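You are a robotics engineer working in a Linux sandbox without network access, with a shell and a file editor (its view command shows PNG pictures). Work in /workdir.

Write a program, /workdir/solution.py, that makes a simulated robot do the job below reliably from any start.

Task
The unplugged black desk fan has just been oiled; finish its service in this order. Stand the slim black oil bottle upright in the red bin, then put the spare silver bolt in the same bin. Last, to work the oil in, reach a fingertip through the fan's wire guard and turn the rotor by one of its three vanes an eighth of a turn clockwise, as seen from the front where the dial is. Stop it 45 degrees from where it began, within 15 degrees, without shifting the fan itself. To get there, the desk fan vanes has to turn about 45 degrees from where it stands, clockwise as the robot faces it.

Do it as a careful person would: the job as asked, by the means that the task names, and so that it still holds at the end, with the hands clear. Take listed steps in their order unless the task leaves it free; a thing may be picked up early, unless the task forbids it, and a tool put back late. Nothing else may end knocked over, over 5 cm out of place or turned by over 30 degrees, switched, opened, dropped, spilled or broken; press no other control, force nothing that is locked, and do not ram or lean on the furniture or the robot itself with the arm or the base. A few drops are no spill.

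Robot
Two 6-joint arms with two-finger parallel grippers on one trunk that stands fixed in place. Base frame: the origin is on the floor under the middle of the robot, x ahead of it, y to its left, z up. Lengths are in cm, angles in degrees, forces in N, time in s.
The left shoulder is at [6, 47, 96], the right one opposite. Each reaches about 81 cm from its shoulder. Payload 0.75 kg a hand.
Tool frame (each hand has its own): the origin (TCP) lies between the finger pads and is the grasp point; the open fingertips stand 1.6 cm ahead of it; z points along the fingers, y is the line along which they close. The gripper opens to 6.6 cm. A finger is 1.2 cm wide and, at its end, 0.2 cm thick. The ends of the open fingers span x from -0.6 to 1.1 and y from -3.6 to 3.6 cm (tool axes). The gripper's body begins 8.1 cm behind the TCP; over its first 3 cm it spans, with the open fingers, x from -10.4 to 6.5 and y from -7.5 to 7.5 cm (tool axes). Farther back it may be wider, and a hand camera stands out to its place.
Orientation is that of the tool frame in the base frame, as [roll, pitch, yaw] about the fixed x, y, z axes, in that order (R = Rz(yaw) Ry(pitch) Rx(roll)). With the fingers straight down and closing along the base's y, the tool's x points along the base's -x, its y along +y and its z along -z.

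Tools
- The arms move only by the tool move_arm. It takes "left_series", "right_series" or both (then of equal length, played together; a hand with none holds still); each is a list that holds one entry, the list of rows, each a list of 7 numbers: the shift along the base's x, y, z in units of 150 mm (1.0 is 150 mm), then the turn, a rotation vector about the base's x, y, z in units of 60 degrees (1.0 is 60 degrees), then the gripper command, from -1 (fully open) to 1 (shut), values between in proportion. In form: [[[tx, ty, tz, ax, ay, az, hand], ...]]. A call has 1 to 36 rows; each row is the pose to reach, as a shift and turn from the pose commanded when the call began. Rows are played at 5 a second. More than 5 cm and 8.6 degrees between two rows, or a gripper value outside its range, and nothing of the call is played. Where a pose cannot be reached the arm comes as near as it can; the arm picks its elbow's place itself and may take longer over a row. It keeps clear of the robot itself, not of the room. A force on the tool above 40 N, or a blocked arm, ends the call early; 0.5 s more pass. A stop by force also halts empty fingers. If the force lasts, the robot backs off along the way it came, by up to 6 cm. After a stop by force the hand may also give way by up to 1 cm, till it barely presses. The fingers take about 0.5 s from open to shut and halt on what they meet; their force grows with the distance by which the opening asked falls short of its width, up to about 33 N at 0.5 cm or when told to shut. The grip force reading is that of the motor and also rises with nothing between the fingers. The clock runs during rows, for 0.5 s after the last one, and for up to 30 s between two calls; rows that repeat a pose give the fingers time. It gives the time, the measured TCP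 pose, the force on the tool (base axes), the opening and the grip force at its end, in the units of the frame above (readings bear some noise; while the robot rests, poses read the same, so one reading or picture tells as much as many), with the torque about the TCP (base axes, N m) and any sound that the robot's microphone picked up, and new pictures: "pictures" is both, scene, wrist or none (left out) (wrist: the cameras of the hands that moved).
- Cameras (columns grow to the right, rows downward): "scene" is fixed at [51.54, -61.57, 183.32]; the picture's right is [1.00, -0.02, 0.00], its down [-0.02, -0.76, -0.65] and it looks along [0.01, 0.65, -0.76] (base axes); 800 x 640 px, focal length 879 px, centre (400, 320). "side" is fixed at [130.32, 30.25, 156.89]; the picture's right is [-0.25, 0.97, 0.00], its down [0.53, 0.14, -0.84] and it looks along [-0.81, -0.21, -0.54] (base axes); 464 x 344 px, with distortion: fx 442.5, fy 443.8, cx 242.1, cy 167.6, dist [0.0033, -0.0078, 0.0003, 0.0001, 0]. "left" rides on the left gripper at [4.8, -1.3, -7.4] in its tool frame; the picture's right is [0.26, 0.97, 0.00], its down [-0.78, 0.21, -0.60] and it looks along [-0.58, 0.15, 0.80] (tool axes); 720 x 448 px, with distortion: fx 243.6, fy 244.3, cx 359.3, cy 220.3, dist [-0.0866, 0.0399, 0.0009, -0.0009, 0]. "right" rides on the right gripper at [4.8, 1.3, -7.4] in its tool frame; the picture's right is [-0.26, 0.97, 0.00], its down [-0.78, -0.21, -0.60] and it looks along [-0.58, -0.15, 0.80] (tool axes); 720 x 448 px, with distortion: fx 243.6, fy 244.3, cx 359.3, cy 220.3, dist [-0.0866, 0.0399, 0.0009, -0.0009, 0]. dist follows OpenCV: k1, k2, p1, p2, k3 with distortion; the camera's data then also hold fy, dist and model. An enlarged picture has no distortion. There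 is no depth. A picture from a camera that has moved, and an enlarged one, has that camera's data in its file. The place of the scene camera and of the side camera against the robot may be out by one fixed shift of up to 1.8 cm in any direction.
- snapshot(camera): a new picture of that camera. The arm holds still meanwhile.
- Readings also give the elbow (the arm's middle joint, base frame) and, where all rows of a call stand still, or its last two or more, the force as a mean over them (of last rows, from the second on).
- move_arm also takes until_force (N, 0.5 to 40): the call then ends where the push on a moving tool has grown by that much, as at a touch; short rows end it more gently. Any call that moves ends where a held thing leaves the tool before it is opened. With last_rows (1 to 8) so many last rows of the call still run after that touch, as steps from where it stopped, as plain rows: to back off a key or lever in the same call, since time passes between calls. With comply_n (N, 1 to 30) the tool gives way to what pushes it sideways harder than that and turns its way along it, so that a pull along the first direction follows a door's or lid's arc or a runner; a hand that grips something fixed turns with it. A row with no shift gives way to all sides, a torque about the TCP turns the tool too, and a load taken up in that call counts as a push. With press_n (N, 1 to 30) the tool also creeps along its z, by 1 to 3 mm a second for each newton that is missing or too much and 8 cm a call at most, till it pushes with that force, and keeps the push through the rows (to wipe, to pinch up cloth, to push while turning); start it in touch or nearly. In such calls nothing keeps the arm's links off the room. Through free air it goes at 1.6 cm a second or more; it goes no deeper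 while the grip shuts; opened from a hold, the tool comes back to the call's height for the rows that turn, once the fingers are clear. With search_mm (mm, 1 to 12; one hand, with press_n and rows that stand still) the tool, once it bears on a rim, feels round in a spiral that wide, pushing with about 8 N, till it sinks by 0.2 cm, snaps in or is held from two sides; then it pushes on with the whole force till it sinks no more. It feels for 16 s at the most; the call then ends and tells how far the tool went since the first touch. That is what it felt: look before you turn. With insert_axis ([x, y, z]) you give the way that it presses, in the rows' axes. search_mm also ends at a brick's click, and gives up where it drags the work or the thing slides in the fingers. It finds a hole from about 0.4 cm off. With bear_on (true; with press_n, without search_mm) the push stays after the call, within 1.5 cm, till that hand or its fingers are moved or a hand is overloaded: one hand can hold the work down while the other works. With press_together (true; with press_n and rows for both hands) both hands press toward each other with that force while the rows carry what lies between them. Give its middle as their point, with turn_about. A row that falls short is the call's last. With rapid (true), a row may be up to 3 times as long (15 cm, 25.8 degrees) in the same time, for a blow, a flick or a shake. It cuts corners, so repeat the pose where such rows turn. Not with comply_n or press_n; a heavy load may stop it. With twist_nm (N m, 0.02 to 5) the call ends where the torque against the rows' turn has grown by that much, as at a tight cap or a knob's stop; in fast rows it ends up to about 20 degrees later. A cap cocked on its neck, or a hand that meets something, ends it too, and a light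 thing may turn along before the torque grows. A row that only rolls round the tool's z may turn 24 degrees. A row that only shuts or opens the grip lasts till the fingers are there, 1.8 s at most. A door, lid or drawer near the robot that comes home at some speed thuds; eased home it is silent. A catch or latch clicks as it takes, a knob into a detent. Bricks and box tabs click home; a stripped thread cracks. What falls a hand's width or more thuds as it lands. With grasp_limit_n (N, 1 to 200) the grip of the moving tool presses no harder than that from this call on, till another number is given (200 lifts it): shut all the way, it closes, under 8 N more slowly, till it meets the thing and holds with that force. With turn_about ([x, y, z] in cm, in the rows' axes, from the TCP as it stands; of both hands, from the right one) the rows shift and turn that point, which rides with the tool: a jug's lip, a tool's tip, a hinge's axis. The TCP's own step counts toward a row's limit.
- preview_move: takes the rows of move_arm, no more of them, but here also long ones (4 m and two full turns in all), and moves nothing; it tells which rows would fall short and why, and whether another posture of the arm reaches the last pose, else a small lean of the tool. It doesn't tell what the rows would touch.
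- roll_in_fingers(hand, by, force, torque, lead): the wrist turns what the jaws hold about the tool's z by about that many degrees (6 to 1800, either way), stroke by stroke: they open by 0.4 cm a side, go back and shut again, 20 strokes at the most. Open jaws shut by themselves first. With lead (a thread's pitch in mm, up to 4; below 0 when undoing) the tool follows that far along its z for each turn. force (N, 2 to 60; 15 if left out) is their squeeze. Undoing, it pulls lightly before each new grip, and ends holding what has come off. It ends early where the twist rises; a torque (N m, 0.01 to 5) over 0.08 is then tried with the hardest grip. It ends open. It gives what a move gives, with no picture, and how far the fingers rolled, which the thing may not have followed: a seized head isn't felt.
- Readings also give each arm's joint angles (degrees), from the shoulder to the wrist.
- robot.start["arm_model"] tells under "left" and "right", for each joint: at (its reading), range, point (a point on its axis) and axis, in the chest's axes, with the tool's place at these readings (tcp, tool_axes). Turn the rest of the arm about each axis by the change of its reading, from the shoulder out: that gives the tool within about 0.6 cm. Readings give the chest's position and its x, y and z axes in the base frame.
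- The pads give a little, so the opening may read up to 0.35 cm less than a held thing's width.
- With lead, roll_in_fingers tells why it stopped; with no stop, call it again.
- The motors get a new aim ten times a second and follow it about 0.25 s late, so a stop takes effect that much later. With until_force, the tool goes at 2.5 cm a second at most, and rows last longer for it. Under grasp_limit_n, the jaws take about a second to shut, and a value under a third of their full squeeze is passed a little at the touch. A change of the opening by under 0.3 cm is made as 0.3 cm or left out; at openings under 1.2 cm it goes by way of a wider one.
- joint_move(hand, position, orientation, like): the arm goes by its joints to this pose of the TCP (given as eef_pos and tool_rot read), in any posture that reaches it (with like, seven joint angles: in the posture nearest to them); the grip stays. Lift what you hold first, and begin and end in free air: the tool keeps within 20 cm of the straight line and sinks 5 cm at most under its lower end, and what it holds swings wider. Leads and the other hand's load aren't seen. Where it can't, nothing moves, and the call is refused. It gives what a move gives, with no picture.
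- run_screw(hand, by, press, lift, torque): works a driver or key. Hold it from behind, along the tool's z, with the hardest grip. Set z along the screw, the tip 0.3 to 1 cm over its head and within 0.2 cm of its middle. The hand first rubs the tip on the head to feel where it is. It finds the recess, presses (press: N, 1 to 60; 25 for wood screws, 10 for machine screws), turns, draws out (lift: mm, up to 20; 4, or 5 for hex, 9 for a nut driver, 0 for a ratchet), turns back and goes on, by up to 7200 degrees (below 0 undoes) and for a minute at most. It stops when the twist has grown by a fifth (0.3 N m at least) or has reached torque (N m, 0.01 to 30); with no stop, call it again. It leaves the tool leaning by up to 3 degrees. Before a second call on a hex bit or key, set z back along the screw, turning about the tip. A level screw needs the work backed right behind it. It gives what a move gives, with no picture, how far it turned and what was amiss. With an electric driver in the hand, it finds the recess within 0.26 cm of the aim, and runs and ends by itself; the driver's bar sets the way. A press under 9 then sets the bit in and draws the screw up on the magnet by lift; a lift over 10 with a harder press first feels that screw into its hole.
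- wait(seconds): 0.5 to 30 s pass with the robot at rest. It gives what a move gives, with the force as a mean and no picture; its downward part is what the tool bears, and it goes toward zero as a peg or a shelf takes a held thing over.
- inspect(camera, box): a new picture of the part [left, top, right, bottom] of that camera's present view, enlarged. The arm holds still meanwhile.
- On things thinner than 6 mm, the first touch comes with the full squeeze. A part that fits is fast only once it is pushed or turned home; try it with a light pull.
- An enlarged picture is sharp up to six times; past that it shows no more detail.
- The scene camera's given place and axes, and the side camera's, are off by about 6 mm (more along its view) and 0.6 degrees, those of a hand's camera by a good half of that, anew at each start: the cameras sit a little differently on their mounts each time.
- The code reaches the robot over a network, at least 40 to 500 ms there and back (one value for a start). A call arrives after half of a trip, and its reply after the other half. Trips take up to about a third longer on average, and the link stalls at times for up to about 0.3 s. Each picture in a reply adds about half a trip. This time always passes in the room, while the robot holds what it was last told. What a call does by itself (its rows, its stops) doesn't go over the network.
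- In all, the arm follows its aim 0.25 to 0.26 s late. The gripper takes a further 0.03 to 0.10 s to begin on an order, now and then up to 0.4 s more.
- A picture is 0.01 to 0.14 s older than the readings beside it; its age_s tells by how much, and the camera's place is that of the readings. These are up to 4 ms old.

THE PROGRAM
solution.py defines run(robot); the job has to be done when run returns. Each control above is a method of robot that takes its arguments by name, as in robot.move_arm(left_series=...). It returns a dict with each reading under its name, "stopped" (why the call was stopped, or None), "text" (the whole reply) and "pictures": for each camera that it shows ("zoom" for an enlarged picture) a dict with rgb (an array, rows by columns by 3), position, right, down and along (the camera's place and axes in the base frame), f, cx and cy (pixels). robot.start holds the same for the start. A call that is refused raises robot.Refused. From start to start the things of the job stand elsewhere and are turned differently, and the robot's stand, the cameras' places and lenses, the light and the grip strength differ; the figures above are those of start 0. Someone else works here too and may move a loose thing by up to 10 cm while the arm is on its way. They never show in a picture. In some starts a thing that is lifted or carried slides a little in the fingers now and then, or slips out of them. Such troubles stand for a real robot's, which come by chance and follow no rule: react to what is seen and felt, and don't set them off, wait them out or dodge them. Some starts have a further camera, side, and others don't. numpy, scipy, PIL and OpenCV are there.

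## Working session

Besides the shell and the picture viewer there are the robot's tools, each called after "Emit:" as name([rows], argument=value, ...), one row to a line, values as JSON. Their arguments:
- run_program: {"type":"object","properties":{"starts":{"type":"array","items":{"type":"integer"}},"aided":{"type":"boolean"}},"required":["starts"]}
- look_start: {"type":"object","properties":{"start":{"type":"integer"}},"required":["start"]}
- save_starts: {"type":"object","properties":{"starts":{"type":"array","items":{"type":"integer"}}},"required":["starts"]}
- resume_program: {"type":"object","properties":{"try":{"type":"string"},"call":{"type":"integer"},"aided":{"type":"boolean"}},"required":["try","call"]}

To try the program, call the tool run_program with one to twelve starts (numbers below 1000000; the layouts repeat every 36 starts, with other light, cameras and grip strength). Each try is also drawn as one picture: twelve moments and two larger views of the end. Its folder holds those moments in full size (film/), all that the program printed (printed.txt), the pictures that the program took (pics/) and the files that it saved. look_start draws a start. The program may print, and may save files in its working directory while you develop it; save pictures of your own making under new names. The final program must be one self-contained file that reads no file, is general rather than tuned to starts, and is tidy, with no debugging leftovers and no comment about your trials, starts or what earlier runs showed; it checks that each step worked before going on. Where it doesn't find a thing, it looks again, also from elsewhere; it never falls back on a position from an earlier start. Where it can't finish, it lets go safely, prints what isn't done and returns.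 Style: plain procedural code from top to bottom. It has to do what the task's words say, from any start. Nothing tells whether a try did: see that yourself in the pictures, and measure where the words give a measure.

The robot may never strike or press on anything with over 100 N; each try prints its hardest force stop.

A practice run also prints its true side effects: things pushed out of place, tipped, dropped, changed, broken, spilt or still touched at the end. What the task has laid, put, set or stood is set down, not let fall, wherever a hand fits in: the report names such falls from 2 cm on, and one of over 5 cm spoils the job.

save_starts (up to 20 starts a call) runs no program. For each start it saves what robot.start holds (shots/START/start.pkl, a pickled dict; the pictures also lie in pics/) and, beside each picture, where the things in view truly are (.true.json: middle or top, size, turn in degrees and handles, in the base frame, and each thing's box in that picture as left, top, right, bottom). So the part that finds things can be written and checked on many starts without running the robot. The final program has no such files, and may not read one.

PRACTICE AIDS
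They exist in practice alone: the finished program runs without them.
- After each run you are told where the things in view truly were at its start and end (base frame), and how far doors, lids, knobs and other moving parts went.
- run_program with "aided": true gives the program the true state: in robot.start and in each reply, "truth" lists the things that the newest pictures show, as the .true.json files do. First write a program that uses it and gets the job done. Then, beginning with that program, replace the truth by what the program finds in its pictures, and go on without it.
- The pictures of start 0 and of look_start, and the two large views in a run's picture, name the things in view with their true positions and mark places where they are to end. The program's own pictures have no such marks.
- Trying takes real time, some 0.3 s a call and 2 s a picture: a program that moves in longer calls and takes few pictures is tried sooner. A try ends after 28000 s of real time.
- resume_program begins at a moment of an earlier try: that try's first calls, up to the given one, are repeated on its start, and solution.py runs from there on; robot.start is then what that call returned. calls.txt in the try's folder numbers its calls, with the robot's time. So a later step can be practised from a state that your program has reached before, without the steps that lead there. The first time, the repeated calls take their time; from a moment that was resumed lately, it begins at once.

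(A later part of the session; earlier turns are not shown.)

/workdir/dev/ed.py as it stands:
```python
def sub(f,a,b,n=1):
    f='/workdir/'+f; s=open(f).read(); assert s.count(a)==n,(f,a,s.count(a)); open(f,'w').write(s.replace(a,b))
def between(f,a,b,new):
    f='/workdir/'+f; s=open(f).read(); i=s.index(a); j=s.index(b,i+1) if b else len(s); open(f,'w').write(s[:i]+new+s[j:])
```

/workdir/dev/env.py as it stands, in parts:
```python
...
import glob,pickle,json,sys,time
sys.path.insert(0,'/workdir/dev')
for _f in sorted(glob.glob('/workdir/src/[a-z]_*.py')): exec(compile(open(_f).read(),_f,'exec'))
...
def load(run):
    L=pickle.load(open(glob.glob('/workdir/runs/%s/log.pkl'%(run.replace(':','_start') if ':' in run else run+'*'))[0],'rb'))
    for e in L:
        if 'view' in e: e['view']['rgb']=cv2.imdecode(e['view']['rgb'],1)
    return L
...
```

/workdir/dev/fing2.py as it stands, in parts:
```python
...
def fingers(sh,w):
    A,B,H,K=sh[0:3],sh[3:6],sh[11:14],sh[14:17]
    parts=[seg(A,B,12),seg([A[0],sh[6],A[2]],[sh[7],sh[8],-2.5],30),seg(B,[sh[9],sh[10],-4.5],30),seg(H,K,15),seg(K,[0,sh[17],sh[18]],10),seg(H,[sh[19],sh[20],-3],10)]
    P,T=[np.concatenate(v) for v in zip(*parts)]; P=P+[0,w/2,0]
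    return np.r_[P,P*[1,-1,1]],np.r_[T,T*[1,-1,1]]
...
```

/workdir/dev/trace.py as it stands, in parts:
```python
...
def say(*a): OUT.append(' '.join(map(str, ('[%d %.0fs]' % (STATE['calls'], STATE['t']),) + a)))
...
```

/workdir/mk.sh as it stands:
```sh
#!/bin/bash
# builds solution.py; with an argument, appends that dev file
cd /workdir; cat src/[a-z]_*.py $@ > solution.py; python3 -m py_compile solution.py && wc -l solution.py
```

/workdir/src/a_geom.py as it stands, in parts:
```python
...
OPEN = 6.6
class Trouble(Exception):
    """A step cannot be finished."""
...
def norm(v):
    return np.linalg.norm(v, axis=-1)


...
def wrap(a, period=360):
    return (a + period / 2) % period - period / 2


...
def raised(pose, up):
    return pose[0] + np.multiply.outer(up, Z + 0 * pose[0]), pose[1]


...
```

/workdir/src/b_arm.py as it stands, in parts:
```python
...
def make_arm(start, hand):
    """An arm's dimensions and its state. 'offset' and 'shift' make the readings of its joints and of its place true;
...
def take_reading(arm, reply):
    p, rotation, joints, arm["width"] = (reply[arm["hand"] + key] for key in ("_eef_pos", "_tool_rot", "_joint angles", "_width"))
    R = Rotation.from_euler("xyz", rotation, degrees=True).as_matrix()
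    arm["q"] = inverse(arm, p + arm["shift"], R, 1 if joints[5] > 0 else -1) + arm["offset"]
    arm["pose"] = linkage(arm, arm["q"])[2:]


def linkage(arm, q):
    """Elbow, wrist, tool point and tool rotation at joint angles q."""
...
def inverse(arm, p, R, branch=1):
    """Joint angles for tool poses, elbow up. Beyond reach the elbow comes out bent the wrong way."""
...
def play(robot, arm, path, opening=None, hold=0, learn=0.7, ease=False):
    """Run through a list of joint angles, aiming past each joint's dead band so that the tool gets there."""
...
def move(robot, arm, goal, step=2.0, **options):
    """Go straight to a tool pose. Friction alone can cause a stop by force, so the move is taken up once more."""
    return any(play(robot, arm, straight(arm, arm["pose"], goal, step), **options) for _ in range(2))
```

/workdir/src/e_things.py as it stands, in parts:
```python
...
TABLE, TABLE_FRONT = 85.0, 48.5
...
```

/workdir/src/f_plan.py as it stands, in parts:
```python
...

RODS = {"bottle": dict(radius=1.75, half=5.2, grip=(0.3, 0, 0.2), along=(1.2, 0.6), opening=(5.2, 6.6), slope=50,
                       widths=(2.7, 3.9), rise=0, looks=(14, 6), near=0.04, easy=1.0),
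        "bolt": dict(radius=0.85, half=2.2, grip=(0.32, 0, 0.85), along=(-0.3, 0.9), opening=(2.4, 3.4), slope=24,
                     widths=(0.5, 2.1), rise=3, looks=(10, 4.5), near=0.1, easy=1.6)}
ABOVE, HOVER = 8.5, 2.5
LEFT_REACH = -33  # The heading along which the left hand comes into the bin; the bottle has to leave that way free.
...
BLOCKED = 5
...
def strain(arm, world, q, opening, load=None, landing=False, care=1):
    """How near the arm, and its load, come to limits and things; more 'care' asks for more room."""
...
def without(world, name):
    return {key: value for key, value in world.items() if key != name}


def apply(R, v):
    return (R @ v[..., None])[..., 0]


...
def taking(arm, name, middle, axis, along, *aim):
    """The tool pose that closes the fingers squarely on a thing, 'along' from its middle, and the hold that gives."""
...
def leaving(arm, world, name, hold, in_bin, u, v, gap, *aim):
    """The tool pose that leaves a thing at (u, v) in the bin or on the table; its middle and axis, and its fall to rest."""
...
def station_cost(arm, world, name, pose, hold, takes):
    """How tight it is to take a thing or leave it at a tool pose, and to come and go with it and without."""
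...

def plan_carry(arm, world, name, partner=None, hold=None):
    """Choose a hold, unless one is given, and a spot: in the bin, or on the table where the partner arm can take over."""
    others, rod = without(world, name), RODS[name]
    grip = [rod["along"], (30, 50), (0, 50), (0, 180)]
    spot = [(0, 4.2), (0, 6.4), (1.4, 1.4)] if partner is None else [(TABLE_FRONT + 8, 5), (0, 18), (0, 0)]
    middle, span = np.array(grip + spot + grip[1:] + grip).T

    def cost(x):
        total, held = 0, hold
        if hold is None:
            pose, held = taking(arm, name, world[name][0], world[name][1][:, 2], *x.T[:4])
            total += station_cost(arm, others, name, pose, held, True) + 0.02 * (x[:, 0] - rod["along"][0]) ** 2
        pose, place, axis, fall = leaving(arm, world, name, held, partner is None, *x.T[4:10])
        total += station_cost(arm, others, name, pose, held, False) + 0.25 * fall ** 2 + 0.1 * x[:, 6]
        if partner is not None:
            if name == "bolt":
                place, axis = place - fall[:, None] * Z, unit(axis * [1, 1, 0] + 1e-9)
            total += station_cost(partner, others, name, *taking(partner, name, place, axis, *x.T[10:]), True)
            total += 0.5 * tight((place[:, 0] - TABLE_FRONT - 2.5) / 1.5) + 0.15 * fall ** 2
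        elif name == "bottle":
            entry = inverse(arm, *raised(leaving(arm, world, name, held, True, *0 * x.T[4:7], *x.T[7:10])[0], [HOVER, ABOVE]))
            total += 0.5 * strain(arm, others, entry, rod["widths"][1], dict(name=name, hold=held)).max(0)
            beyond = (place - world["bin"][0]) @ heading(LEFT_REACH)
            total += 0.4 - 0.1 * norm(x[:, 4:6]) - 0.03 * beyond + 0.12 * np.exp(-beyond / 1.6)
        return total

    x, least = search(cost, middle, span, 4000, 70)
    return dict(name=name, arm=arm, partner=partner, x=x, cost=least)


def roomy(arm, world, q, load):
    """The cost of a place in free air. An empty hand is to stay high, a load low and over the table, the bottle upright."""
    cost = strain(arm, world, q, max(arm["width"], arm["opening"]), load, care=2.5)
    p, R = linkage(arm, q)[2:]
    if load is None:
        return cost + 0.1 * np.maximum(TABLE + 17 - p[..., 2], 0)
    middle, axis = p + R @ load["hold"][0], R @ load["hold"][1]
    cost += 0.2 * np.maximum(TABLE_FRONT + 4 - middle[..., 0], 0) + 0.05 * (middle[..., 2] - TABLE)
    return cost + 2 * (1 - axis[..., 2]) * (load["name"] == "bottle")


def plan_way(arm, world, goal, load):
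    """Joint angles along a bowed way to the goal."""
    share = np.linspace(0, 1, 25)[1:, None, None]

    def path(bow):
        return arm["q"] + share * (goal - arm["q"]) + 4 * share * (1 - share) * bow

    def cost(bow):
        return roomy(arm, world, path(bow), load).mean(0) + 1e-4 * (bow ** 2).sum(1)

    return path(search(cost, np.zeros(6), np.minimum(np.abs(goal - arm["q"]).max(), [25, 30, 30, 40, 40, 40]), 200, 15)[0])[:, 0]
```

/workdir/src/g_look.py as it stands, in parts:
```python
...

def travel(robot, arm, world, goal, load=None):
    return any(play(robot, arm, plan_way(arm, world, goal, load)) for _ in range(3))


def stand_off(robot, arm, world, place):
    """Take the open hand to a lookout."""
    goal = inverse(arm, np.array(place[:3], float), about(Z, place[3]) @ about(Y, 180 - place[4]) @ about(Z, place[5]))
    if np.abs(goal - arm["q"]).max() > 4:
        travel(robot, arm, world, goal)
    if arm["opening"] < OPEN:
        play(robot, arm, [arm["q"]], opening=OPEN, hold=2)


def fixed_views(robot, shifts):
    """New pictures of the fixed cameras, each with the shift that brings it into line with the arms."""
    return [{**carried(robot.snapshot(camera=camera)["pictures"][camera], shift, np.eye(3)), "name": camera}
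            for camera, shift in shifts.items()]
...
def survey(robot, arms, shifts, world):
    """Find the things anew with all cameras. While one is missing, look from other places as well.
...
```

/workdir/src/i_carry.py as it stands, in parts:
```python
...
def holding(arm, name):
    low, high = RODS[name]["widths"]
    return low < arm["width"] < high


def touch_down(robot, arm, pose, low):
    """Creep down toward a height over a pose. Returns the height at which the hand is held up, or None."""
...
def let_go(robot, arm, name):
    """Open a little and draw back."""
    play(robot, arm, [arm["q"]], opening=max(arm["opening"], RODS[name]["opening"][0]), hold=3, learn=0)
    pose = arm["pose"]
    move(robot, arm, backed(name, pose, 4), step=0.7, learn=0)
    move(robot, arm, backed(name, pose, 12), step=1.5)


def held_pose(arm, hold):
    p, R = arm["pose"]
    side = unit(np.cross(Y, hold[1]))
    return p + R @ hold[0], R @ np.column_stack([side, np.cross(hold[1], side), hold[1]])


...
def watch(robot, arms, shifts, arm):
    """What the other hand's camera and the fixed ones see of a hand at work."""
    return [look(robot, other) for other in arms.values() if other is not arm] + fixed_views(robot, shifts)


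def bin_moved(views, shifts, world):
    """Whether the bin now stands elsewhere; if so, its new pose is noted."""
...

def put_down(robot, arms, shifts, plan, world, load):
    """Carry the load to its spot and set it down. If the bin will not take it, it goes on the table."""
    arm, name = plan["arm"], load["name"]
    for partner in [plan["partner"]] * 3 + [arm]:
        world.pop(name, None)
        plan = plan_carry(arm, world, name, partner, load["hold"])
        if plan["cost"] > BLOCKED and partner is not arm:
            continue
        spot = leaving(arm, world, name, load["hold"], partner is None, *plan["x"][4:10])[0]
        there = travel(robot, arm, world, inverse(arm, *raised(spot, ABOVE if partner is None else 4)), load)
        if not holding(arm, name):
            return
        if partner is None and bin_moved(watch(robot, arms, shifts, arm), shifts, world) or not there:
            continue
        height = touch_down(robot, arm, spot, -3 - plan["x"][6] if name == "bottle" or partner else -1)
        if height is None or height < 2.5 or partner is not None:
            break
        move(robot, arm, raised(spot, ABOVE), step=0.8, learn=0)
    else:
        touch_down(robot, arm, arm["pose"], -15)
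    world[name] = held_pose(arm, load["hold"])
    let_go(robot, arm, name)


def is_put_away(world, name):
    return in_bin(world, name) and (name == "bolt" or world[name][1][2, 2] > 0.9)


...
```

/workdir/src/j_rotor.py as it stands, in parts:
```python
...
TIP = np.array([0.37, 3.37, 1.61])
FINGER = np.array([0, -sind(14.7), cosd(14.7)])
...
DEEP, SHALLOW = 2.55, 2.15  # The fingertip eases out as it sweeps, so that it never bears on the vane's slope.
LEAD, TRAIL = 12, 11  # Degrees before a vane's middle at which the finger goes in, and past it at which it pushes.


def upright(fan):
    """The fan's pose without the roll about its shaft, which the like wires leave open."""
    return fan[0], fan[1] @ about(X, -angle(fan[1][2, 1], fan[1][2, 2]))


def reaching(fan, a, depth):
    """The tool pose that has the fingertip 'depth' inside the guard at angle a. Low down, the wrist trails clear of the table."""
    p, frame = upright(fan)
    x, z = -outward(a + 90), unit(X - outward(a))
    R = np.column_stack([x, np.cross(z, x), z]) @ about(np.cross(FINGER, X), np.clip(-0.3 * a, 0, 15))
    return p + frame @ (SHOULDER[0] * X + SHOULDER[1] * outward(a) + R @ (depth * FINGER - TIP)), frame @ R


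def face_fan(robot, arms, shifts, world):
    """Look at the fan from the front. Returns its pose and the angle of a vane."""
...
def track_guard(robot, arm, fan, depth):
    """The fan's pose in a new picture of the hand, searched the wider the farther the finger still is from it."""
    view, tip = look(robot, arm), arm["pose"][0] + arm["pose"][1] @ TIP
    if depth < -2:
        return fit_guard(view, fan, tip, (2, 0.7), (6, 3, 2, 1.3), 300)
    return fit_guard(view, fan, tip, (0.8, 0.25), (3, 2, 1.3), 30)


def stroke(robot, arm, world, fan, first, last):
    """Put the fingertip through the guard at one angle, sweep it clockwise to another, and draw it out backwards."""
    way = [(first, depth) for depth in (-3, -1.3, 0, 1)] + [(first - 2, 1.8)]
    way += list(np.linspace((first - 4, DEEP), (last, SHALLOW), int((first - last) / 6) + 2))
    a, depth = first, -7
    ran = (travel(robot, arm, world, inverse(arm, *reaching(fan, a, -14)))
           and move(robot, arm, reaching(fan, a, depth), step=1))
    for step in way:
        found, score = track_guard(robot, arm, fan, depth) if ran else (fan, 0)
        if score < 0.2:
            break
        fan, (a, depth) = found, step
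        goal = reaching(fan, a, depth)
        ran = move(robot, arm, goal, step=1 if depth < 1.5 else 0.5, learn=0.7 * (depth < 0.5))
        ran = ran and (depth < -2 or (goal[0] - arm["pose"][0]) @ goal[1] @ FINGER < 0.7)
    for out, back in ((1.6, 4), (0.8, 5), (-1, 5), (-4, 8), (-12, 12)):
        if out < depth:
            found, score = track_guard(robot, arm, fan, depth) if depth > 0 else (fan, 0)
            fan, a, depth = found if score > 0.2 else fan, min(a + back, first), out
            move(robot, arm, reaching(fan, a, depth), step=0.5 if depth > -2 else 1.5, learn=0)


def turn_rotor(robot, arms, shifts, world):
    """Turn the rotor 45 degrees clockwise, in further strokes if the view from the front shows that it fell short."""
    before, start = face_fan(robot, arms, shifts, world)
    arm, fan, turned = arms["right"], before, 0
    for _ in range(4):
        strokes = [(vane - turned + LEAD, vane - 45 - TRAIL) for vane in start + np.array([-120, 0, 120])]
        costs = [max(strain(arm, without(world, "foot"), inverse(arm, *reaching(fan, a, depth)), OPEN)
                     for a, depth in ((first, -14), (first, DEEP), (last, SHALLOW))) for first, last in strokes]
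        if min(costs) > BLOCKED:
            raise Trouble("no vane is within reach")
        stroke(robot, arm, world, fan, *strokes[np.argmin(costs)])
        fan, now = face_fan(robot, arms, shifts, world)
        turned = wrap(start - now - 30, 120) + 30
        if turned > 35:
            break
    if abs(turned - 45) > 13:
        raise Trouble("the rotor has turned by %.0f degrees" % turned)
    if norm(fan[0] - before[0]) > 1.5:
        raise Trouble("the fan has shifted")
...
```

```bash
cd /workdir; grep -ln "p1\b" dev/*.py; cat > /tmp/e.py <<'EOF'
import sys; sys.path.insert(0,'/workdir/dev')
from ed import *
# planner: way between the two stations
sub('src/f_plan.py','''along=(1.2, 0.6), opening=(5.2, 6.6), slope=50,
                       widths=(2.7, 3.9), rise=0,''','''along=(0.4, 0.7), opening=(5.2, 6.6), slope=50,
                       widths=(2.7, 3.9), slide=2, rise=0,''')
sub('src/f_plan.py','widths=(0.5, 2.1), rise=3','widths=(0.5, 2.1), slide=0, rise=3')
sub('src/f_plan.py','ABOVE, HOVER = 8.5, 2.5','ABOVE, HOVER = 9.5, 2.5')
sub('src/f_plan.py','''def plan_carry(''','''def swing_cost(arm, name, hold, first, last):
    """How far the joints have to go between two postures, and how far the bottle would tip on that way."""
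    R = linkage(arm, first + np.reshape([0.25, 0.5, 0.75], (3, 1, 1)) * (last - first))[3]
    tipping = 1 - apply(R, hold[1])[..., 2].mean(0)
    return 0.2 * (np.abs(last - first).max(-1) / 180) ** 2 + 3 * tipping * (name == "bottle")


def plan_carry(''')
sub('src/f_plan.py','''        total, held = 0, hold
        if hold is None:
            pose, held = taking(arm, name, world[name][0], world[name][1][:, 2], *x.T[:4])
            total += station_cost(arm, others, name, pose, held, True) + 0.02 * (x[:, 0] - rod["along"][0]) ** 2
''','''        total, held, taken = 0, hold, arm["pose"]
        if hold is None:
            taken, held = taking(arm, name, world[name][0], world[name][1][:, 2], *x.T[:4])
            total += station_cost(arm, others, name, taken, held, True) + 0.02 * (x[:, 0] - rod["along"][0]) ** 2
            total += 0.05 * rod["slide"] * x[:, 0]
''')
sub('src/f_plan.py','''0.25 * fall ** 2 + 0.1 * x[:, 6]
''','''0.25 * fall ** 2 + 0.1 * x[:, 6]
        total += swing_cost(arm, name, held, inverse(arm, *taken), inverse(arm, *pose))
''')
between('src/f_plan.py','def roomy(','def plan_way(','''def roomy(arm, world, q, load):
    """The cost of a place in free air. An empty hand is to stay high. A load is to stay low and over the table,
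    with room to slide in the fingers, and the bottle upright."""
    opening = max(arm["width"], arm["opening"])
    p, R = linkage(arm, q)[2:]
    if load is None:
        return strain(arm, world, q, opening, care=2.5) + 0.1 * np.maximum(TABLE + 17 - p[..., 2], 0)
    name, (middle, axis) = load["name"], load["hold"]
    cost = strain(arm, world, q, opening, dict(name=name, hold=(middle - RODS[name]["slide"] * axis, axis)), care=2.5)
    middle, axis = p + R @ middle, R @ axis
    cost += 0.2 * np.maximum(TABLE_FRONT + 4 - middle[..., 0], 0) + 0.05 * (middle[..., 2] - TABLE)
    return cost + 2 * (1 - axis[..., 2]) * (name == "bottle")


''')
between('src/g_look.py','def travel(','def stand_off(','''def travel(robot, arm, world, goal, load=None):
    """Go round the things to a posture. With a load it goes in legs, and ends where the load gives way in the fingers."""
    width = arm["width"]
    for _ in range(3):
        for leg in np.array_split(plan_way(arm, world, goal, load), 3 if load else 1):
            ran = play(robot, arm, leg)
            if load and abs(arm["width"] - width) > 0.5:
                return False
            if not ran:
                break
        if ran:
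            return True
    return False


''')
between('src/i_carry.py','def put_down(','def is_put_away(','''def still_held(robot, arm, load):
    """Whether the load is still in the fingers. A bottle that has slid down to its cap is noted as hanging that low."""
    name, axis = load["name"], load["hold"][1]
    if not holding(arm, name):
        take_reading(arm, robot.wait(seconds=1))
    if name == "bottle" and 0.5 < arm["width"] < RODS[name]["widths"][0]:
        load["hold"] = RODS[name]["grip"] - 5.6 * axis, axis
    return arm["width"] > 0.5


def put_down(robot, arms, shifts, plan, world, load):
    """Carry the load to its spot and set it down. If the bin will not take it, it goes on the table."""
    arm, name = plan["arm"], load["name"]
    for partner in [plan["partner"]] * 4 + [arm] * 2:
        world.pop(name, None)
        plan = plan_carry(arm, world, name, partner, load["hold"])
        if plan["cost"] > BLOCKED and partner is not arm:
            continue
        spot = leaving(arm, world, name, load["hold"], partner is None, *plan["x"][4:10])[0]
        there = travel(robot, arm, world, inverse(arm, *raised(spot, ABOVE if partner is None else 4)), load)
        if not still_held(robot, arm, load):
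            return
        if not there or partner is None and bin_moved(watch(robot, arms, shifts, arm), shifts, world):
            continue
        height = touch_down(robot, arm, spot, -3 - plan["x"][6] if name == "bottle" or partner else -1)
        if height is None or height < 2.5 or partner is not None:
            break
        move(robot, arm, raised(spot, ABOVE), step=0.8, learn=0)
    else:
        touch_down(robot, arm, arm["pose"], -15)
    world[name] = held_pose(arm, load["hold"])
    let_go(robot, arm, name)


''')
# rotor
sub('src/j_rotor.py','''LEAD, TRAIL = 12, 11  # Degrees before a vane's middle at which the finger goes in, and past it at which it pushes.
''','''WANTED = 45
# Angles from a vane's middle at which the finger goes in and at which it pushes: clockwise on the vane's slope,
# and anticlockwise against its edge.
ONWARD, BACK = (12, -11), (-48, -37)
''')
between('src/j_rotor.py','def stroke(',None,'''def stroke(robot, arm, world, fan, first, last):
    """Put the fingertip through the guard at one angle, sweep it to another, and draw it out backwards."""
    sense = np.sign(last - first)
    way = [(first, depth) for depth in (-3, -1.3, 0, 1)] + [(first + 2 * sense, 1.8)]
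    way += list(np.linspace((first + 4 * sense, DEEP), (last, SHALLOW), int(abs(last - first) / 6) + 2))
    a, depth = first, -7
    ran = (travel(robot, arm, world, inverse(arm, *reaching(fan, a, -14)))
           and move(robot, arm, reaching(fan, a, depth), step=1))
    for step in way:
        found, score = track_guard(robot, arm, fan, depth) if ran else (fan, 0)
        if score < 0.2:
            break
        limit = depth - shortfall(arm, reaching(found, a, depth)) + 0.3 if depth > step[1] else DEEP
        fan, a, depth = found, step[0], min(step[1], limit)
        goal = reaching(fan, a, depth)
        ran = move(robot, arm, goal, step=1 if depth < 1.5 else 0.5, learn=0.7 * (depth < 0.5))
        ran = ran and (depth < -2 or shortfall(arm, goal) < 0.7)
    for out, back in ((1.6, 4), (0.8, 5), (-1, 5), (-4, 8), (-12, 12)):
        if out < depth:
            found, score = track_guard(robot, arm, fan, depth) if depth > 0 else (fan, 0)
            fan, a, depth = found if score > 0.2 else fan, a - sense * min(back, abs(a - first)), out
            move(robot, arm, reaching(fan, a, depth), step=0.5 if depth > -2 else 1.5, learn=0)


def turn_rotor(robot, arms, shifts, world):
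    """Turn the rotor clockwise, with further strokes if the view from the front shows that it fell short or ran on."""
    before, start = face_fan(robot, arms, shifts, world)
    arm, fan, turned = arms["right"], before, 0
    for _ in range(5):
        enter, push = ONWARD if turned < WANTED else BACK
        strokes = [(vane - turned + enter, vane - WANTED + push) for vane in start + np.array([-120, 0, 120])]
        costs = [max(strain(arm, without(world, "foot"), inverse(arm, *reaching(fan, a, depth)), OPEN)
                     for a, depth in ((first, -14), (first, DEEP), (last, SHALLOW))) for first, last in strokes]
        if min(costs) > BLOCKED:
            break
        stroke(robot, arm, world, fan, *strokes[np.argmin(costs)])
        fan, now = face_fan(robot, arms, shifts, world)
        turned = wrap(start - now - WANTED, 120) + WANTED
        if abs(turned - WANTED) < 10:
            break
    if abs(turned - WANTED) > 13:
        raise Trouble("the rotor has turned by %.0f degrees" % turned)
    if norm(fan[0] - before[0]) > 1.5:
        raise Trouble("the fan has shifted")
    return turned


''')
sub('src/j_rotor.py','''def stroke(''','''def shortfall(arm, goal):
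    """How far the fingertip lags behind a tool pose, along the finger."""
    return (goal[0] + goal[1] @ TIP - arm["pose"][0] - arm["pose"][1] @ TIP) @ goal[1] @ FINGER


def stroke(''')
EOF
python /tmp/e.py; cat > dev/rot.py <<'EOF'


# dev: rotor only, forth and back
def fill_bin(robot, arms, shifts, world): survey(robot, arms, shifts, world)
_turn = turn_rotor
def turn_rotor(*a):
    global WANTED
    for WANTED in (45, -20, 20):
        try: say('TURNED', _turn(*a))
        except Trouble as t: say('TROUBLE', t)
    return 0
EOF
cat > /tmp/k.py <<'EOF'
import sys; sys.path.insert(0,'/workdir/dev')
from env import *
s=lay.start(14); arm=make_arm(s,'right')
for y in (-15,-20,-25):
    fan=(np.array([69.3,y,111.5]),np.eye(3))
    print(y,[(a,[round(float(strain(arm,{},inverse(arm,*reaching(fan,a,d)),OPEN)),1) for d in (-14,DEEP)]) for a in range(-70,100,10)])
    print('   q',[inverse(arm,*reaching(fan,a,DEEP)).round() .tolist() for a in (-56,-30,0,20,40,60)])
EOF
python /tmp/k.py
```

```text
dev/b1.py
dev/b2.py
dev/b3.py
dev/fake.py
dev/lib0.py
dev/p2.py
dev/q1.py
dev/s1.py
dev/s2.py
dev/s3.py
-15 [(-70, [16.0, 8.5]), (-60, [10.5, 0.5]), (-50, [0.2, 0.2]), (-40, [0.0, 0.1]), (-30, [0.0, 0.1]), (-20, [0.0, 0.0]), (-10, [0.0, 0.0]), (0, [0.0, 0.0]), (10, [0.0, 0.0]), (20, [0.0, 0.1]), (30, [0.0, 0.7]), (40, [0.0, 10.7]), (50, [0.2, 13.2]), (60, [9.9, 14.9]), (70, [13.6, 16.3]), (80, [15.6, 17.5]), (90, [17.1, 18.6])]
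   q [[14.0, 54.0, 72.0, 153.0, 67.0, -112.0], [7.0, 41.0, 78.0, 134.0, 55.0, -116.0], [5.0, 31.0, 71.0, 104.0, 42.0, -109.0], [7.0, 30.0, 55.0, 62.0, 41.0, -79.0], [12.0, 53.0, -5.0, 23.0, 73.0, -50.0], [20.0, 68.0, -42.0, 5.0, 102.0, -54.0]]
-20 [(-70, [15.7, 8.3]), (-60, [10.5, 0.5]), (-50, [0.2, 0.2]), (-40, [0.0, 0.1]), (-30, [0.0, 0.1]), (-20, [0.0, 0.0]), (-10, [0.0, 0.0]), (0, [0.0, 0.0]), (10, [0.0, 0.0]), (20, [0.0, 0.1]), (30, [0.0, 0.5]), (40, [0.0, 8.3]), (50, [0.2, 12.5]), (60, [6.9, 14.1]), (70, [12.6, 15.5]), (80, [14.6, 16.6]), (90, [16.0, 17.6])]
   q [[8.0, 52.0, 76.0, 149.0, 71.0, -109.0], [1.0, 40.0, 79.0, 129.0, 59.0, -113.0], [-1.0, 31.0, 72.0, 102.0, 48.0, -108.0], [1.0, 29.0, 56.0, 66.0, 46.0, -84.0], [7.0, 42.0, 17.0, 30.0, 65.0, -60.0], [15.0, 64.0, -36.0, 9.0, 100.0, -56.0]]
-25 [(-70, [15.7, 8.2]), (-60, [10.5, 0.4]), (-50, [0.2, 0.1]), (-40, [0.0, 0.1]), (-30, [0.0, 0.1]), (-20, [0.0, 0.0]), (-10, [0.0, 0.0]), (0, [0.0, 0.0]), (10, [0.0, 0.1]), (20, [0.0, 0.1]), (30, [0.0, 0.5]), (40, [0.0, 7.6]), (50, [0.1, 12.0]), (60, [6.2, 13.6]), (70, [11.7, 14.8]), (80, [13.7, 15.8]), (90, [15.0, 16.7])]
   q [[3.0, 51.0, 78.0, 144.0, 74.0, -106.0], [-4.0, 41.0, 79.0, 125.0, 63.0, -109.0], [-7.0, 32.0, 70.0, 100.0, 53.0, -106.0], [-5.0, 30.0, 55.0, 68.0, 51.0, -87.0], [1.0, 39.0, 23.0, 36.0, 65.0, -66.0], [9.0, 61.0, -31.0, 14.0, 99.0, -59.0]]
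```

```bash
cd /workdir; python - <<'EOF'
import sys; sys.path.insert(0,'/workdir/dev')
from ed import *
sub('src/j_rotor.py','''"""The tool pose that has the fingertip 'depth' inside the guard at angle a. Low down, the wrist trails clear of the table."""''',
'''"""The tool pose that has the fingertip 'depth' inside the guard at angle a.
    The wrist trails: clear of the table low down, and within reach high up."""''')
sub('src/j_rotor.py','np.clip(-0.3 * a, 0, 15)','np.interp(a, (-50, 0, 12, 40), (15, 0, 0, -18))')
EOF
python /tmp/k.py; ./mk.sh dev/trace.py dev/rot.py; tail -32 solution.py | head -20 | cut -c1-120
```

```text
-15 [(-70, [16.0, 8.5]), (-60, [10.5, 0.5]), (-50, [0.2, 0.2]), (-40, [0.0, 0.1]), (-30, [0.0, 0.1]), (-20, [0.0, 0.0]), (-10, [0.0, 0.0]), (0, [0.0, 0.0]), (10, [0.0, 0.0]), (20, [0.0, 0.1]), (30, [0.0, 0.2]), (40, [0.0, 5.9]), (50, [0.0, 11.1]), (60, [0.1, 13.4]), (70, [6.5, 15.0]), (80, [12.7, 16.4]), (90, [15.0, 17.6])]
   q [[14.0, 54.0, 72.0, 153.0, 67.0, -112.0], [7.0, 41.0, 78.0, 134.0, 55.0, -116.0], [5.0, 31.0, 71.0, 104.0, 42.0, -109.0], [6.0, 30.0, 58.0, 73.0, 40.0, -91.0], [9.0, 36.0, 38.0, 56.0, 48.0, -86.0], [15.0, 63.0, -29.0, 24.0, 85.0, -62.0]]
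-20 [(-70, [15.7, 8.3]), (-60, [10.5, 0.5]), (-50, [0.2, 0.2]), (-40, [0.0, 0.1]), (-30, [0.0, 0.1]), (-20, [0.0, 0.0]), (-10, [0.0, 0.0]), (0, [0.0, 0.0]), (10, [0.0, 0.0]), (20, [0.0, 0.1]), (30, [0.0, 0.2]), (40, [0.0, 0.6]), (50, [0.0, 10.0]), (60, [0.1, 12.7]), (70, [5.8, 14.3]), (80, [11.8, 15.6]), (90, [14.1, 16.7])]
   q [[8.0, 52.0, 76.0, 149.0, 71.0, -109.0], [1.0, 40.0, 79.0, 129.0, 59.0, -113.0], [-1.0, 31.0, 72.0, 102.0, 48.0, -108.0], [0.0, 29.0, 59.0, 76.0, 45.0, -94.0], [3.0, 34.0, 41.0, 61.0, 51.0, -91.0], [10.0, 60.0, -23.0, 29.0, 84.0, -66.0]]
-25 [(-70, [15.7, 8.2]), (-60, [10.5, 0.4]), (-50, [0.2, 0.1]), (-40, [0.0, 0.1]), (-30, [0.0, 0.1]), (-20, [0.0, 0.0]), (-10, [0.0, 0.0]), (0, [0.0, 0.0]), (10, [0.0, 0.1]), (20, [0.0, 0.1]), (30, [0.0, 0.2]), (40, [0.0, 0.6]), (50, [0.0, 8.7]), (60, [0.1, 12.3]), (70, [0.7, 13.8]), (80, [11.1, 15.0]), (90, [13.4, 16.0])]
   q [[3.0, 51.0, 78.0, 144.0, 74.0, -106.0], [-4.0, 41.0, 79.0, 125.0, 63.0, -109.0], [-7.0, 32.0, 70.0, 100.0, 53.0, -106.0], [-5.0, 30.0, 58.0, 77.0, 51.0, -96.0], [-3.0, 34.0, 41.0, 64.0, 56.0, -95.0], [4.0, 58.0, -20.0, 33.0, 85.0, -69.0]]
1354 solution.py
_wrap('pinch_low', lambda r, pre, robot, arm, pose: say(' pinch', arm['pose'][0] - pre, 'tips z %.2f' % _tips(arm), 'rol
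def _picked(r, pre, robot, plan, w, n):
    STATE['load'] = r and {**r, 'hand': plan['arm']['hand']}
    say('PICK', n, r and (r['hold'][0], 'ax %.0f' % angle(r['hold'][1][2], r['hold'][1][0])), 'w', plan['arm']['width'])
_wrap('pick_up', _picked)
def _watched(r, pre, robot, arms, shifts, arm):
    L = STATE['load']; say(' watch', _err(L['name'], held_pose(arm, L['hold'])), 'tilt', (_tr(L['name']) or {}).get('til
_wrap('watch', _watched)
_wrap('put_down', lambda r, pre, robot, arms, shifts, plan, w, l: (say('PUT', l['name'], w.get(l['name'], [None])[0], 'w
def _track(r, pre, robot, arm, fan, depth):
    t = _tr('foot') or {}; p, R = arm['pose']; Q = (p + R @ TIP - r[0][0]) @ upright(r[0])[1]; LOG[-1].update(fan0=fan, 
    say(' guard d%.1f sc %.2f tip x %.2f r %.2f a %.1f jump %.2f' % (depth, r[1], Q[0], norm(Q[1:]), angle(Q[2], -Q[1]),
_wrap('track_guard', _track)
def _face(r, pre, *a):
    LOG[-1].update(fan=r[0]); say('FACE', r[0][0], turn_vector(r[0][1]), 'vane', r[1], 'true', (_tr('foot') or {}).get('
_wrap('face_fan', _face)
_run = run
def run(robot):
    try: _run(Spy(robot))
    except Exception: print(traceback.format_exc())
```

```bash
cd /workdir; sed -i 's/np.interp(a, (-50, 0, 12, 40), (15, 0, 0, -18))/np.interp(a, (-50, 0, 12, 36), (15, 0, 0, -25))/' src/j_rotor.py; python /tmp/k.py | grep -v q; sed -i 's/for WANTED in (45, -20, 20)/for WANTED in (-55, -20)/' dev/rot.py; ./mk.sh dev/trace.py dev/rot.py
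```

```text
-15 [(-70, [16.0, 8.5]), (-60, [10.5, 0.5]), (-50, [0.2, 0.2]), (-40, [0.0, 0.1]), (-30, [0.0, 0.1]), (-20, [0.0, 0.0]), (-10, [0.0, 0.0]), (0, [0.0, 0.0]), (10, [0.0, 0.0]), (20, [0.0, 0.1]), (30, [0.0, 0.2]), (40, [0.0, 0.6]), (50, [0.0, 10.3]), (60, [0.1, 13.0]), (70, [0.5, 14.7]), (80, [11.8, 16.1]), (90, [14.4, 17.4])]
-20 [(-70, [15.7, 8.3]), (-60, [10.5, 0.5]), (-50, [0.2, 0.2]), (-40, [0.0, 0.1]), (-30, [0.0, 0.1]), (-20, [0.0, 0.0]), (-10, [0.0, 0.0]), (0, [0.0, 0.0]), (10, [0.0, 0.0]), (20, [0.0, 0.1]), (30, [0.0, 0.1]), (40, [0.0, 0.5]), (50, [0.0, 7.9]), (60, [0.1, 12.4]), (70, [0.4, 14.0]), (80, [10.9, 15.4]), (90, [13.7, 16.5])]
-25 [(-70, [15.7, 8.2]), (-60, [10.5, 0.4]), (-50, [0.2, 0.1]), (-40, [0.0, 0.1]), (-30, [0.0, 0.1]), (-20, [0.0, 0.0]), (-10, [0.0, 0.0]), (0, [0.0, 0.0]), (10, [0.0, 0.1]), (20, [0.0, 0.1]), (30, [0.0, 0.2]), (40, [0.0, 0.5]), (50, [0.0, 7.6]), (60, [0.1, 12.0]), (70, [0.4, 13.6]), (80, [10.2, 14.8]), (90, [13.1, 15.9])]
1354 solution.py
```

Emit:
run_program(starts=[0,12,14,18], aided=true)

```text
start 0: the program ran to its end; ended at 308 s after 116 calls; force stops 0; side effects: none; picture: runs/028_start0/film.png
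truly, at the start (base frame, cm): sealed contact oil bottle middle [61.9, 5.4, 91.5], turned 70.0 degrees; rework bin top [66.0, 20.6, 85.3], turned -60.0 degrees; bolt middle [55.5, -8.7, 85.9], turned -67.0 degrees; rework bin middle [66.0, 20.6, 88.0], turned -60.0 degrees; desk fan vanes middle [69.3, -15.0, 111.5], turned to -0.0 degrees (shut 0.0, open 180.0)
truly, at the end (base frame, cm): sealed contact oil bottle middle [61.9, 5.4, 91.5], turned 70.0 degrees; rework bin top [66.0, 20.6, 85.3], turned -60.0 degrees; bolt middle [55.5, -8.7, 85.9], turned -67.0 degrees; rework bin middle [66.0, 20.6, 88.0], turned -60.0 degrees; desk fan vanes middle [69.4, -15.2, 111.5], turned to -58.2 degrees (shut 0.0, open 180.0); desk fan speed dial middle [66.5, -15.2, 89.7], turned to 0.0 degrees (shut 0.0, open 120.0); desk fan middle [73.5, -15.1, 104.9], turned -89.0 degrees
truly, parts that move: desk fan vanes turns from 0 (shut) to 180 (open) degrees: -0 at the start, -58.2 to -0 on the way, -58.2 at the end; desk fan speed dial turns from 0 (shut) to 120 (open) degrees: 0 at the start, 0 to 0 on the way, 0 at the end; insulation tester power switch turns from -7 (shut) to 7 (open) degrees: -7 at the start, -7 to -7 on the way, -7 at the end; programming jig test key slides from 0 (shut) to 3 (open) mm: -0 at the start, -0 to -0 on the way, -0 at the end; programming jig flash key slides from 0 (shut) to 3 (open) mm: -0 at the start, -0 to -0 on the way, -0 at the end; insulation tester voltage dial turns from -70 (shut) to 70 (open) degrees: -70 at the start, -70 to -70 on the way, -70 at the end; programming jig power switch turns from -7 (shut) to 7 (open) degrees: -7 at the start, -7 to -7 on the way, -7 at the end; programming jig clamp turns from 0 (shut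) to 80 (open) degrees: -0 at the start, -0 to -0 on the way, -0 at the end
Done: bottle and bolt are in the bin, and the rotor has turned by 0 degrees.
wall 888 cpu 71 pics 54

start 12: the program ran to its end; ended at 309 s after 123 calls; force stops 0; side effects: none; picture: runs/028_start12/film.png
truly, at the start (base frame, cm): sealed contact oil bottle middle [55.4, 0.5, 91.5], turned 179.0 degrees; rework bin top [63.1, 19.5, 85.3], turned 169.0 degrees; bolt middle [52.5, -29.7, 85.9], turned 3.0 degrees; rework bin middle [63.1, 19.5, 88.0], turned 169.0 degrees; desk fan vanes middle [69.3, -20.0, 111.5], turned to -0.0 degrees (shut 0.0, open 180.0)
truly, at the end (base frame, cm): sealed contact oil bottle middle [55.4, 0.5, 91.5], turned 179.0 degrees; rework bin top [63.1, 19.5, 85.3], turned 169.0 degrees; bolt middle [52.5, -29.7, 85.9], turned 3.0 degrees; rework bin middle [63.1, 19.5, 88.0], turned 169.0 degrees; desk fan vanes middle [69.6, -20.7, 111.5], turned to -60.2 degrees (shut 0.0, open 180.0); desk fan speed dial middle [66.7, -20.8, 89.7], turned to 0.0 degrees (shut 0.0, open 120.0); desk fan middle [73.7, -20.5, 104.9], turned -87.0 degrees
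truly, parts that move: desk fan vanes turns from 0 (shut) to 180 (open) degrees: -0 at the start, -60.2 to -0 on the way, -60.2 at the end; desk fan speed dial turns from 0 (shut) to 120 (open) degrees: 0 at the start, 0 to 0 on the way, 0 at the end; insulation tester power switch turns from -7 (shut) to 7 (open) degrees: -7 at the start, -7 to -7 on the way, -7 at the end; programming jig test key slides from 0 (shut) to 3 (open) mm: -0 at the start, -0 to -0 on the way, -0 at the end; programming jig flash key slides from 0 (shut) to 3 (open) mm: -0 at the start, -0 to -0 on the way, -0 at the end; insulation tester voltage dial turns from -70 (shut) to 70 (open) degrees: -70 at the start, -70 to -70 on the way, -70 at the end; programming jig power switch turns from -7 (shut) to 7 (open) degrees: -7 at the start, -7 to -7 on the way, -7 at the end; programming jig clamp turns from 0 (shut) to 80 (open) degrees: -0 at the start, -0 to -0 on the way, -0 at the end
Done: bottle and bolt are in the bin, and the rotor has turned by 0 degrees.
wall 872 cpu 84 pics 58

start 14: the program ran to its end; ended at 473 s after 216 calls; force stops 0; side effects: none; picture: runs/028_start14/film.png
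truly, at the start (base frame, cm): sealed contact oil bottle middle [51.1, -1.6, 91.5], turned 160.0 degrees; rework bin top [66.0, 9.0, 85.3], turned -87.0 degrees; bolt middle [52.8, -14.4, 85.9], turned 82.0 degrees; rework bin middle [66.0, 9.0, 88.0], turned -87.0 degrees; desk fan vanes middle [69.3, -20.0, 111.5], turned to -0.0 degrees (shut 0.0, open 180.0)
truly, at the end (base frame, cm): sealed contact oil bottle middle [51.1, -1.6, 91.5], turned 160.0 degrees; rework bin top [66.0, 9.0, 85.3], turned -87.0 degrees; bolt middle [52.8, -14.4, 85.9], turned 82.0 degrees; rework bin middle [66.0, 9.0, 88.0], turned -87.0 degrees; desk fan vanes middle [69.5, -20.2, 111.5], turned to -60.0 degrees (shut 0.0, open 180.0); desk fan speed dial middle [66.6, -20.2, 89.7], turned to 0.0 degrees (shut 0.0, open 120.0); desk fan middle [73.6, -20.1, 104.9], turned -89.0 degrees
truly, parts that move: desk fan vanes turns from 0 (shut) to 180 (open) degrees: -0 at the start, -60.4 to -0 on the way, -60 at the end; desk fan speed dial turns from 0 (shut) to 120 (open) degrees: 0 at the start, 0 to 0 on the way, 0 at the end; insulation tester power switch turns from -7 (shut) to 7 (open) degrees: -7 at the start, -7 to -7 on the way, -7 at the end; programming jig test key slides from 0 (shut) to 3 (open) mm: -0 at the start, -0 to -0 on the way, -0 at the end; programming jig flash key slides from 0 (shut) to 3 (open) mm: -0 at the start, -0 to -0 on the way, -0 at the end; insulation tester voltage dial turns from -70 (shut) to 70 (open) degrees: -70 at the start, -70 to -70 on the way, -70 at the end; programming jig power switch turns from -7 (shut) to 7 (open) degrees: -7 at the start, -7 to -7 on the way, -7 at the end; programming jig clamp turns from 0 (shut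) to 80 (open) degrees: -0 at the start, -0 to -0 on the way, -0 at the end
Done: bottle and bolt are in the bin, and the rotor has turned by 0 degrees.
wall 1362 cpu 95 pics 97

start 18: the program ran to its end; ended at 355 s after 148 calls; force stops 0; side effects: none; picture: runs/028_start18/film.png
truly, at the start (base frame, cm): sealed contact oil bottle middle [51.2, -1.3, 91.5], turned -74.0 degrees; rework bin top [59.1, 23.6, 85.3], turned 102.0 degrees; bolt middle [58.2, -8.0, 85.9], turned 28.0 degrees; rework bin middle [59.1, 23.6, 88.0], turned 102.0 degrees; desk fan vanes middle [69.3, -15.0, 111.5], turned to -0.0 degrees (shut 0.0, open 180.0)
truly, at the end (base frame, cm): sealed contact oil bottle middle [51.2, -1.3, 91.5], turned -74.0 degrees; rework bin top [59.1, 23.6, 85.3], turned 102.0 degrees; bolt middle [58.2, -8.0, 85.9], turned 28.0 degrees; rework bin middle [59.1, 23.6, 88.0], turned 102.0 degrees; desk fan vanes middle [69.4, -15.1, 111.5], turned to -59.1 degrees (shut 0.0, open 180.0); desk fan speed dial middle [66.5, -15.2, 89.7], turned to 0.0 degrees (shut 0.0, open 120.0); desk fan middle [73.5, -15.1, 104.9], turned -89.0 degrees
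truly, parts that move: desk fan vanes turns from 0 (shut) to 180 (open) degrees: -0 at the start, -59.1 to -0 on the way, -59.1 at the end; desk fan speed dial turns from 0 (shut) to 120 (open) degrees: 0 at the start, 0 to 0 on the way, 0 at the end; insulation tester power switch turns from -7 (shut) to 7 (open) degrees: -7 at the start, -7 to -7 on the way, -7 at the end; programming jig test key slides from 0 (shut) to 3 (open) mm: -0 at the start, -0 to -0 on the way, -0 at the end; programming jig flash key slides from 0 (shut) to 3 (open) mm: -0 at the start, -0 to -0 on the way, -0 at the end; insulation tester voltage dial turns from -70 (shut) to 70 (open) degrees: -70 at the start, -70 to -70 on the way, -70 at the end; programming jig power switch turns from -7 (shut) to 7 (open) degrees: -7 at the start, -7 to -7 on the way, -7 at the end; programming jig clamp turns from 0 (shut) to 80 (open) degrees: -0 at the start, -0 to -0 on the way, -0 at the end
Done: bottle and bolt are in the bin, and the rotor has turned by 0 degrees.
wall 993 cpu 75 pics 68
```

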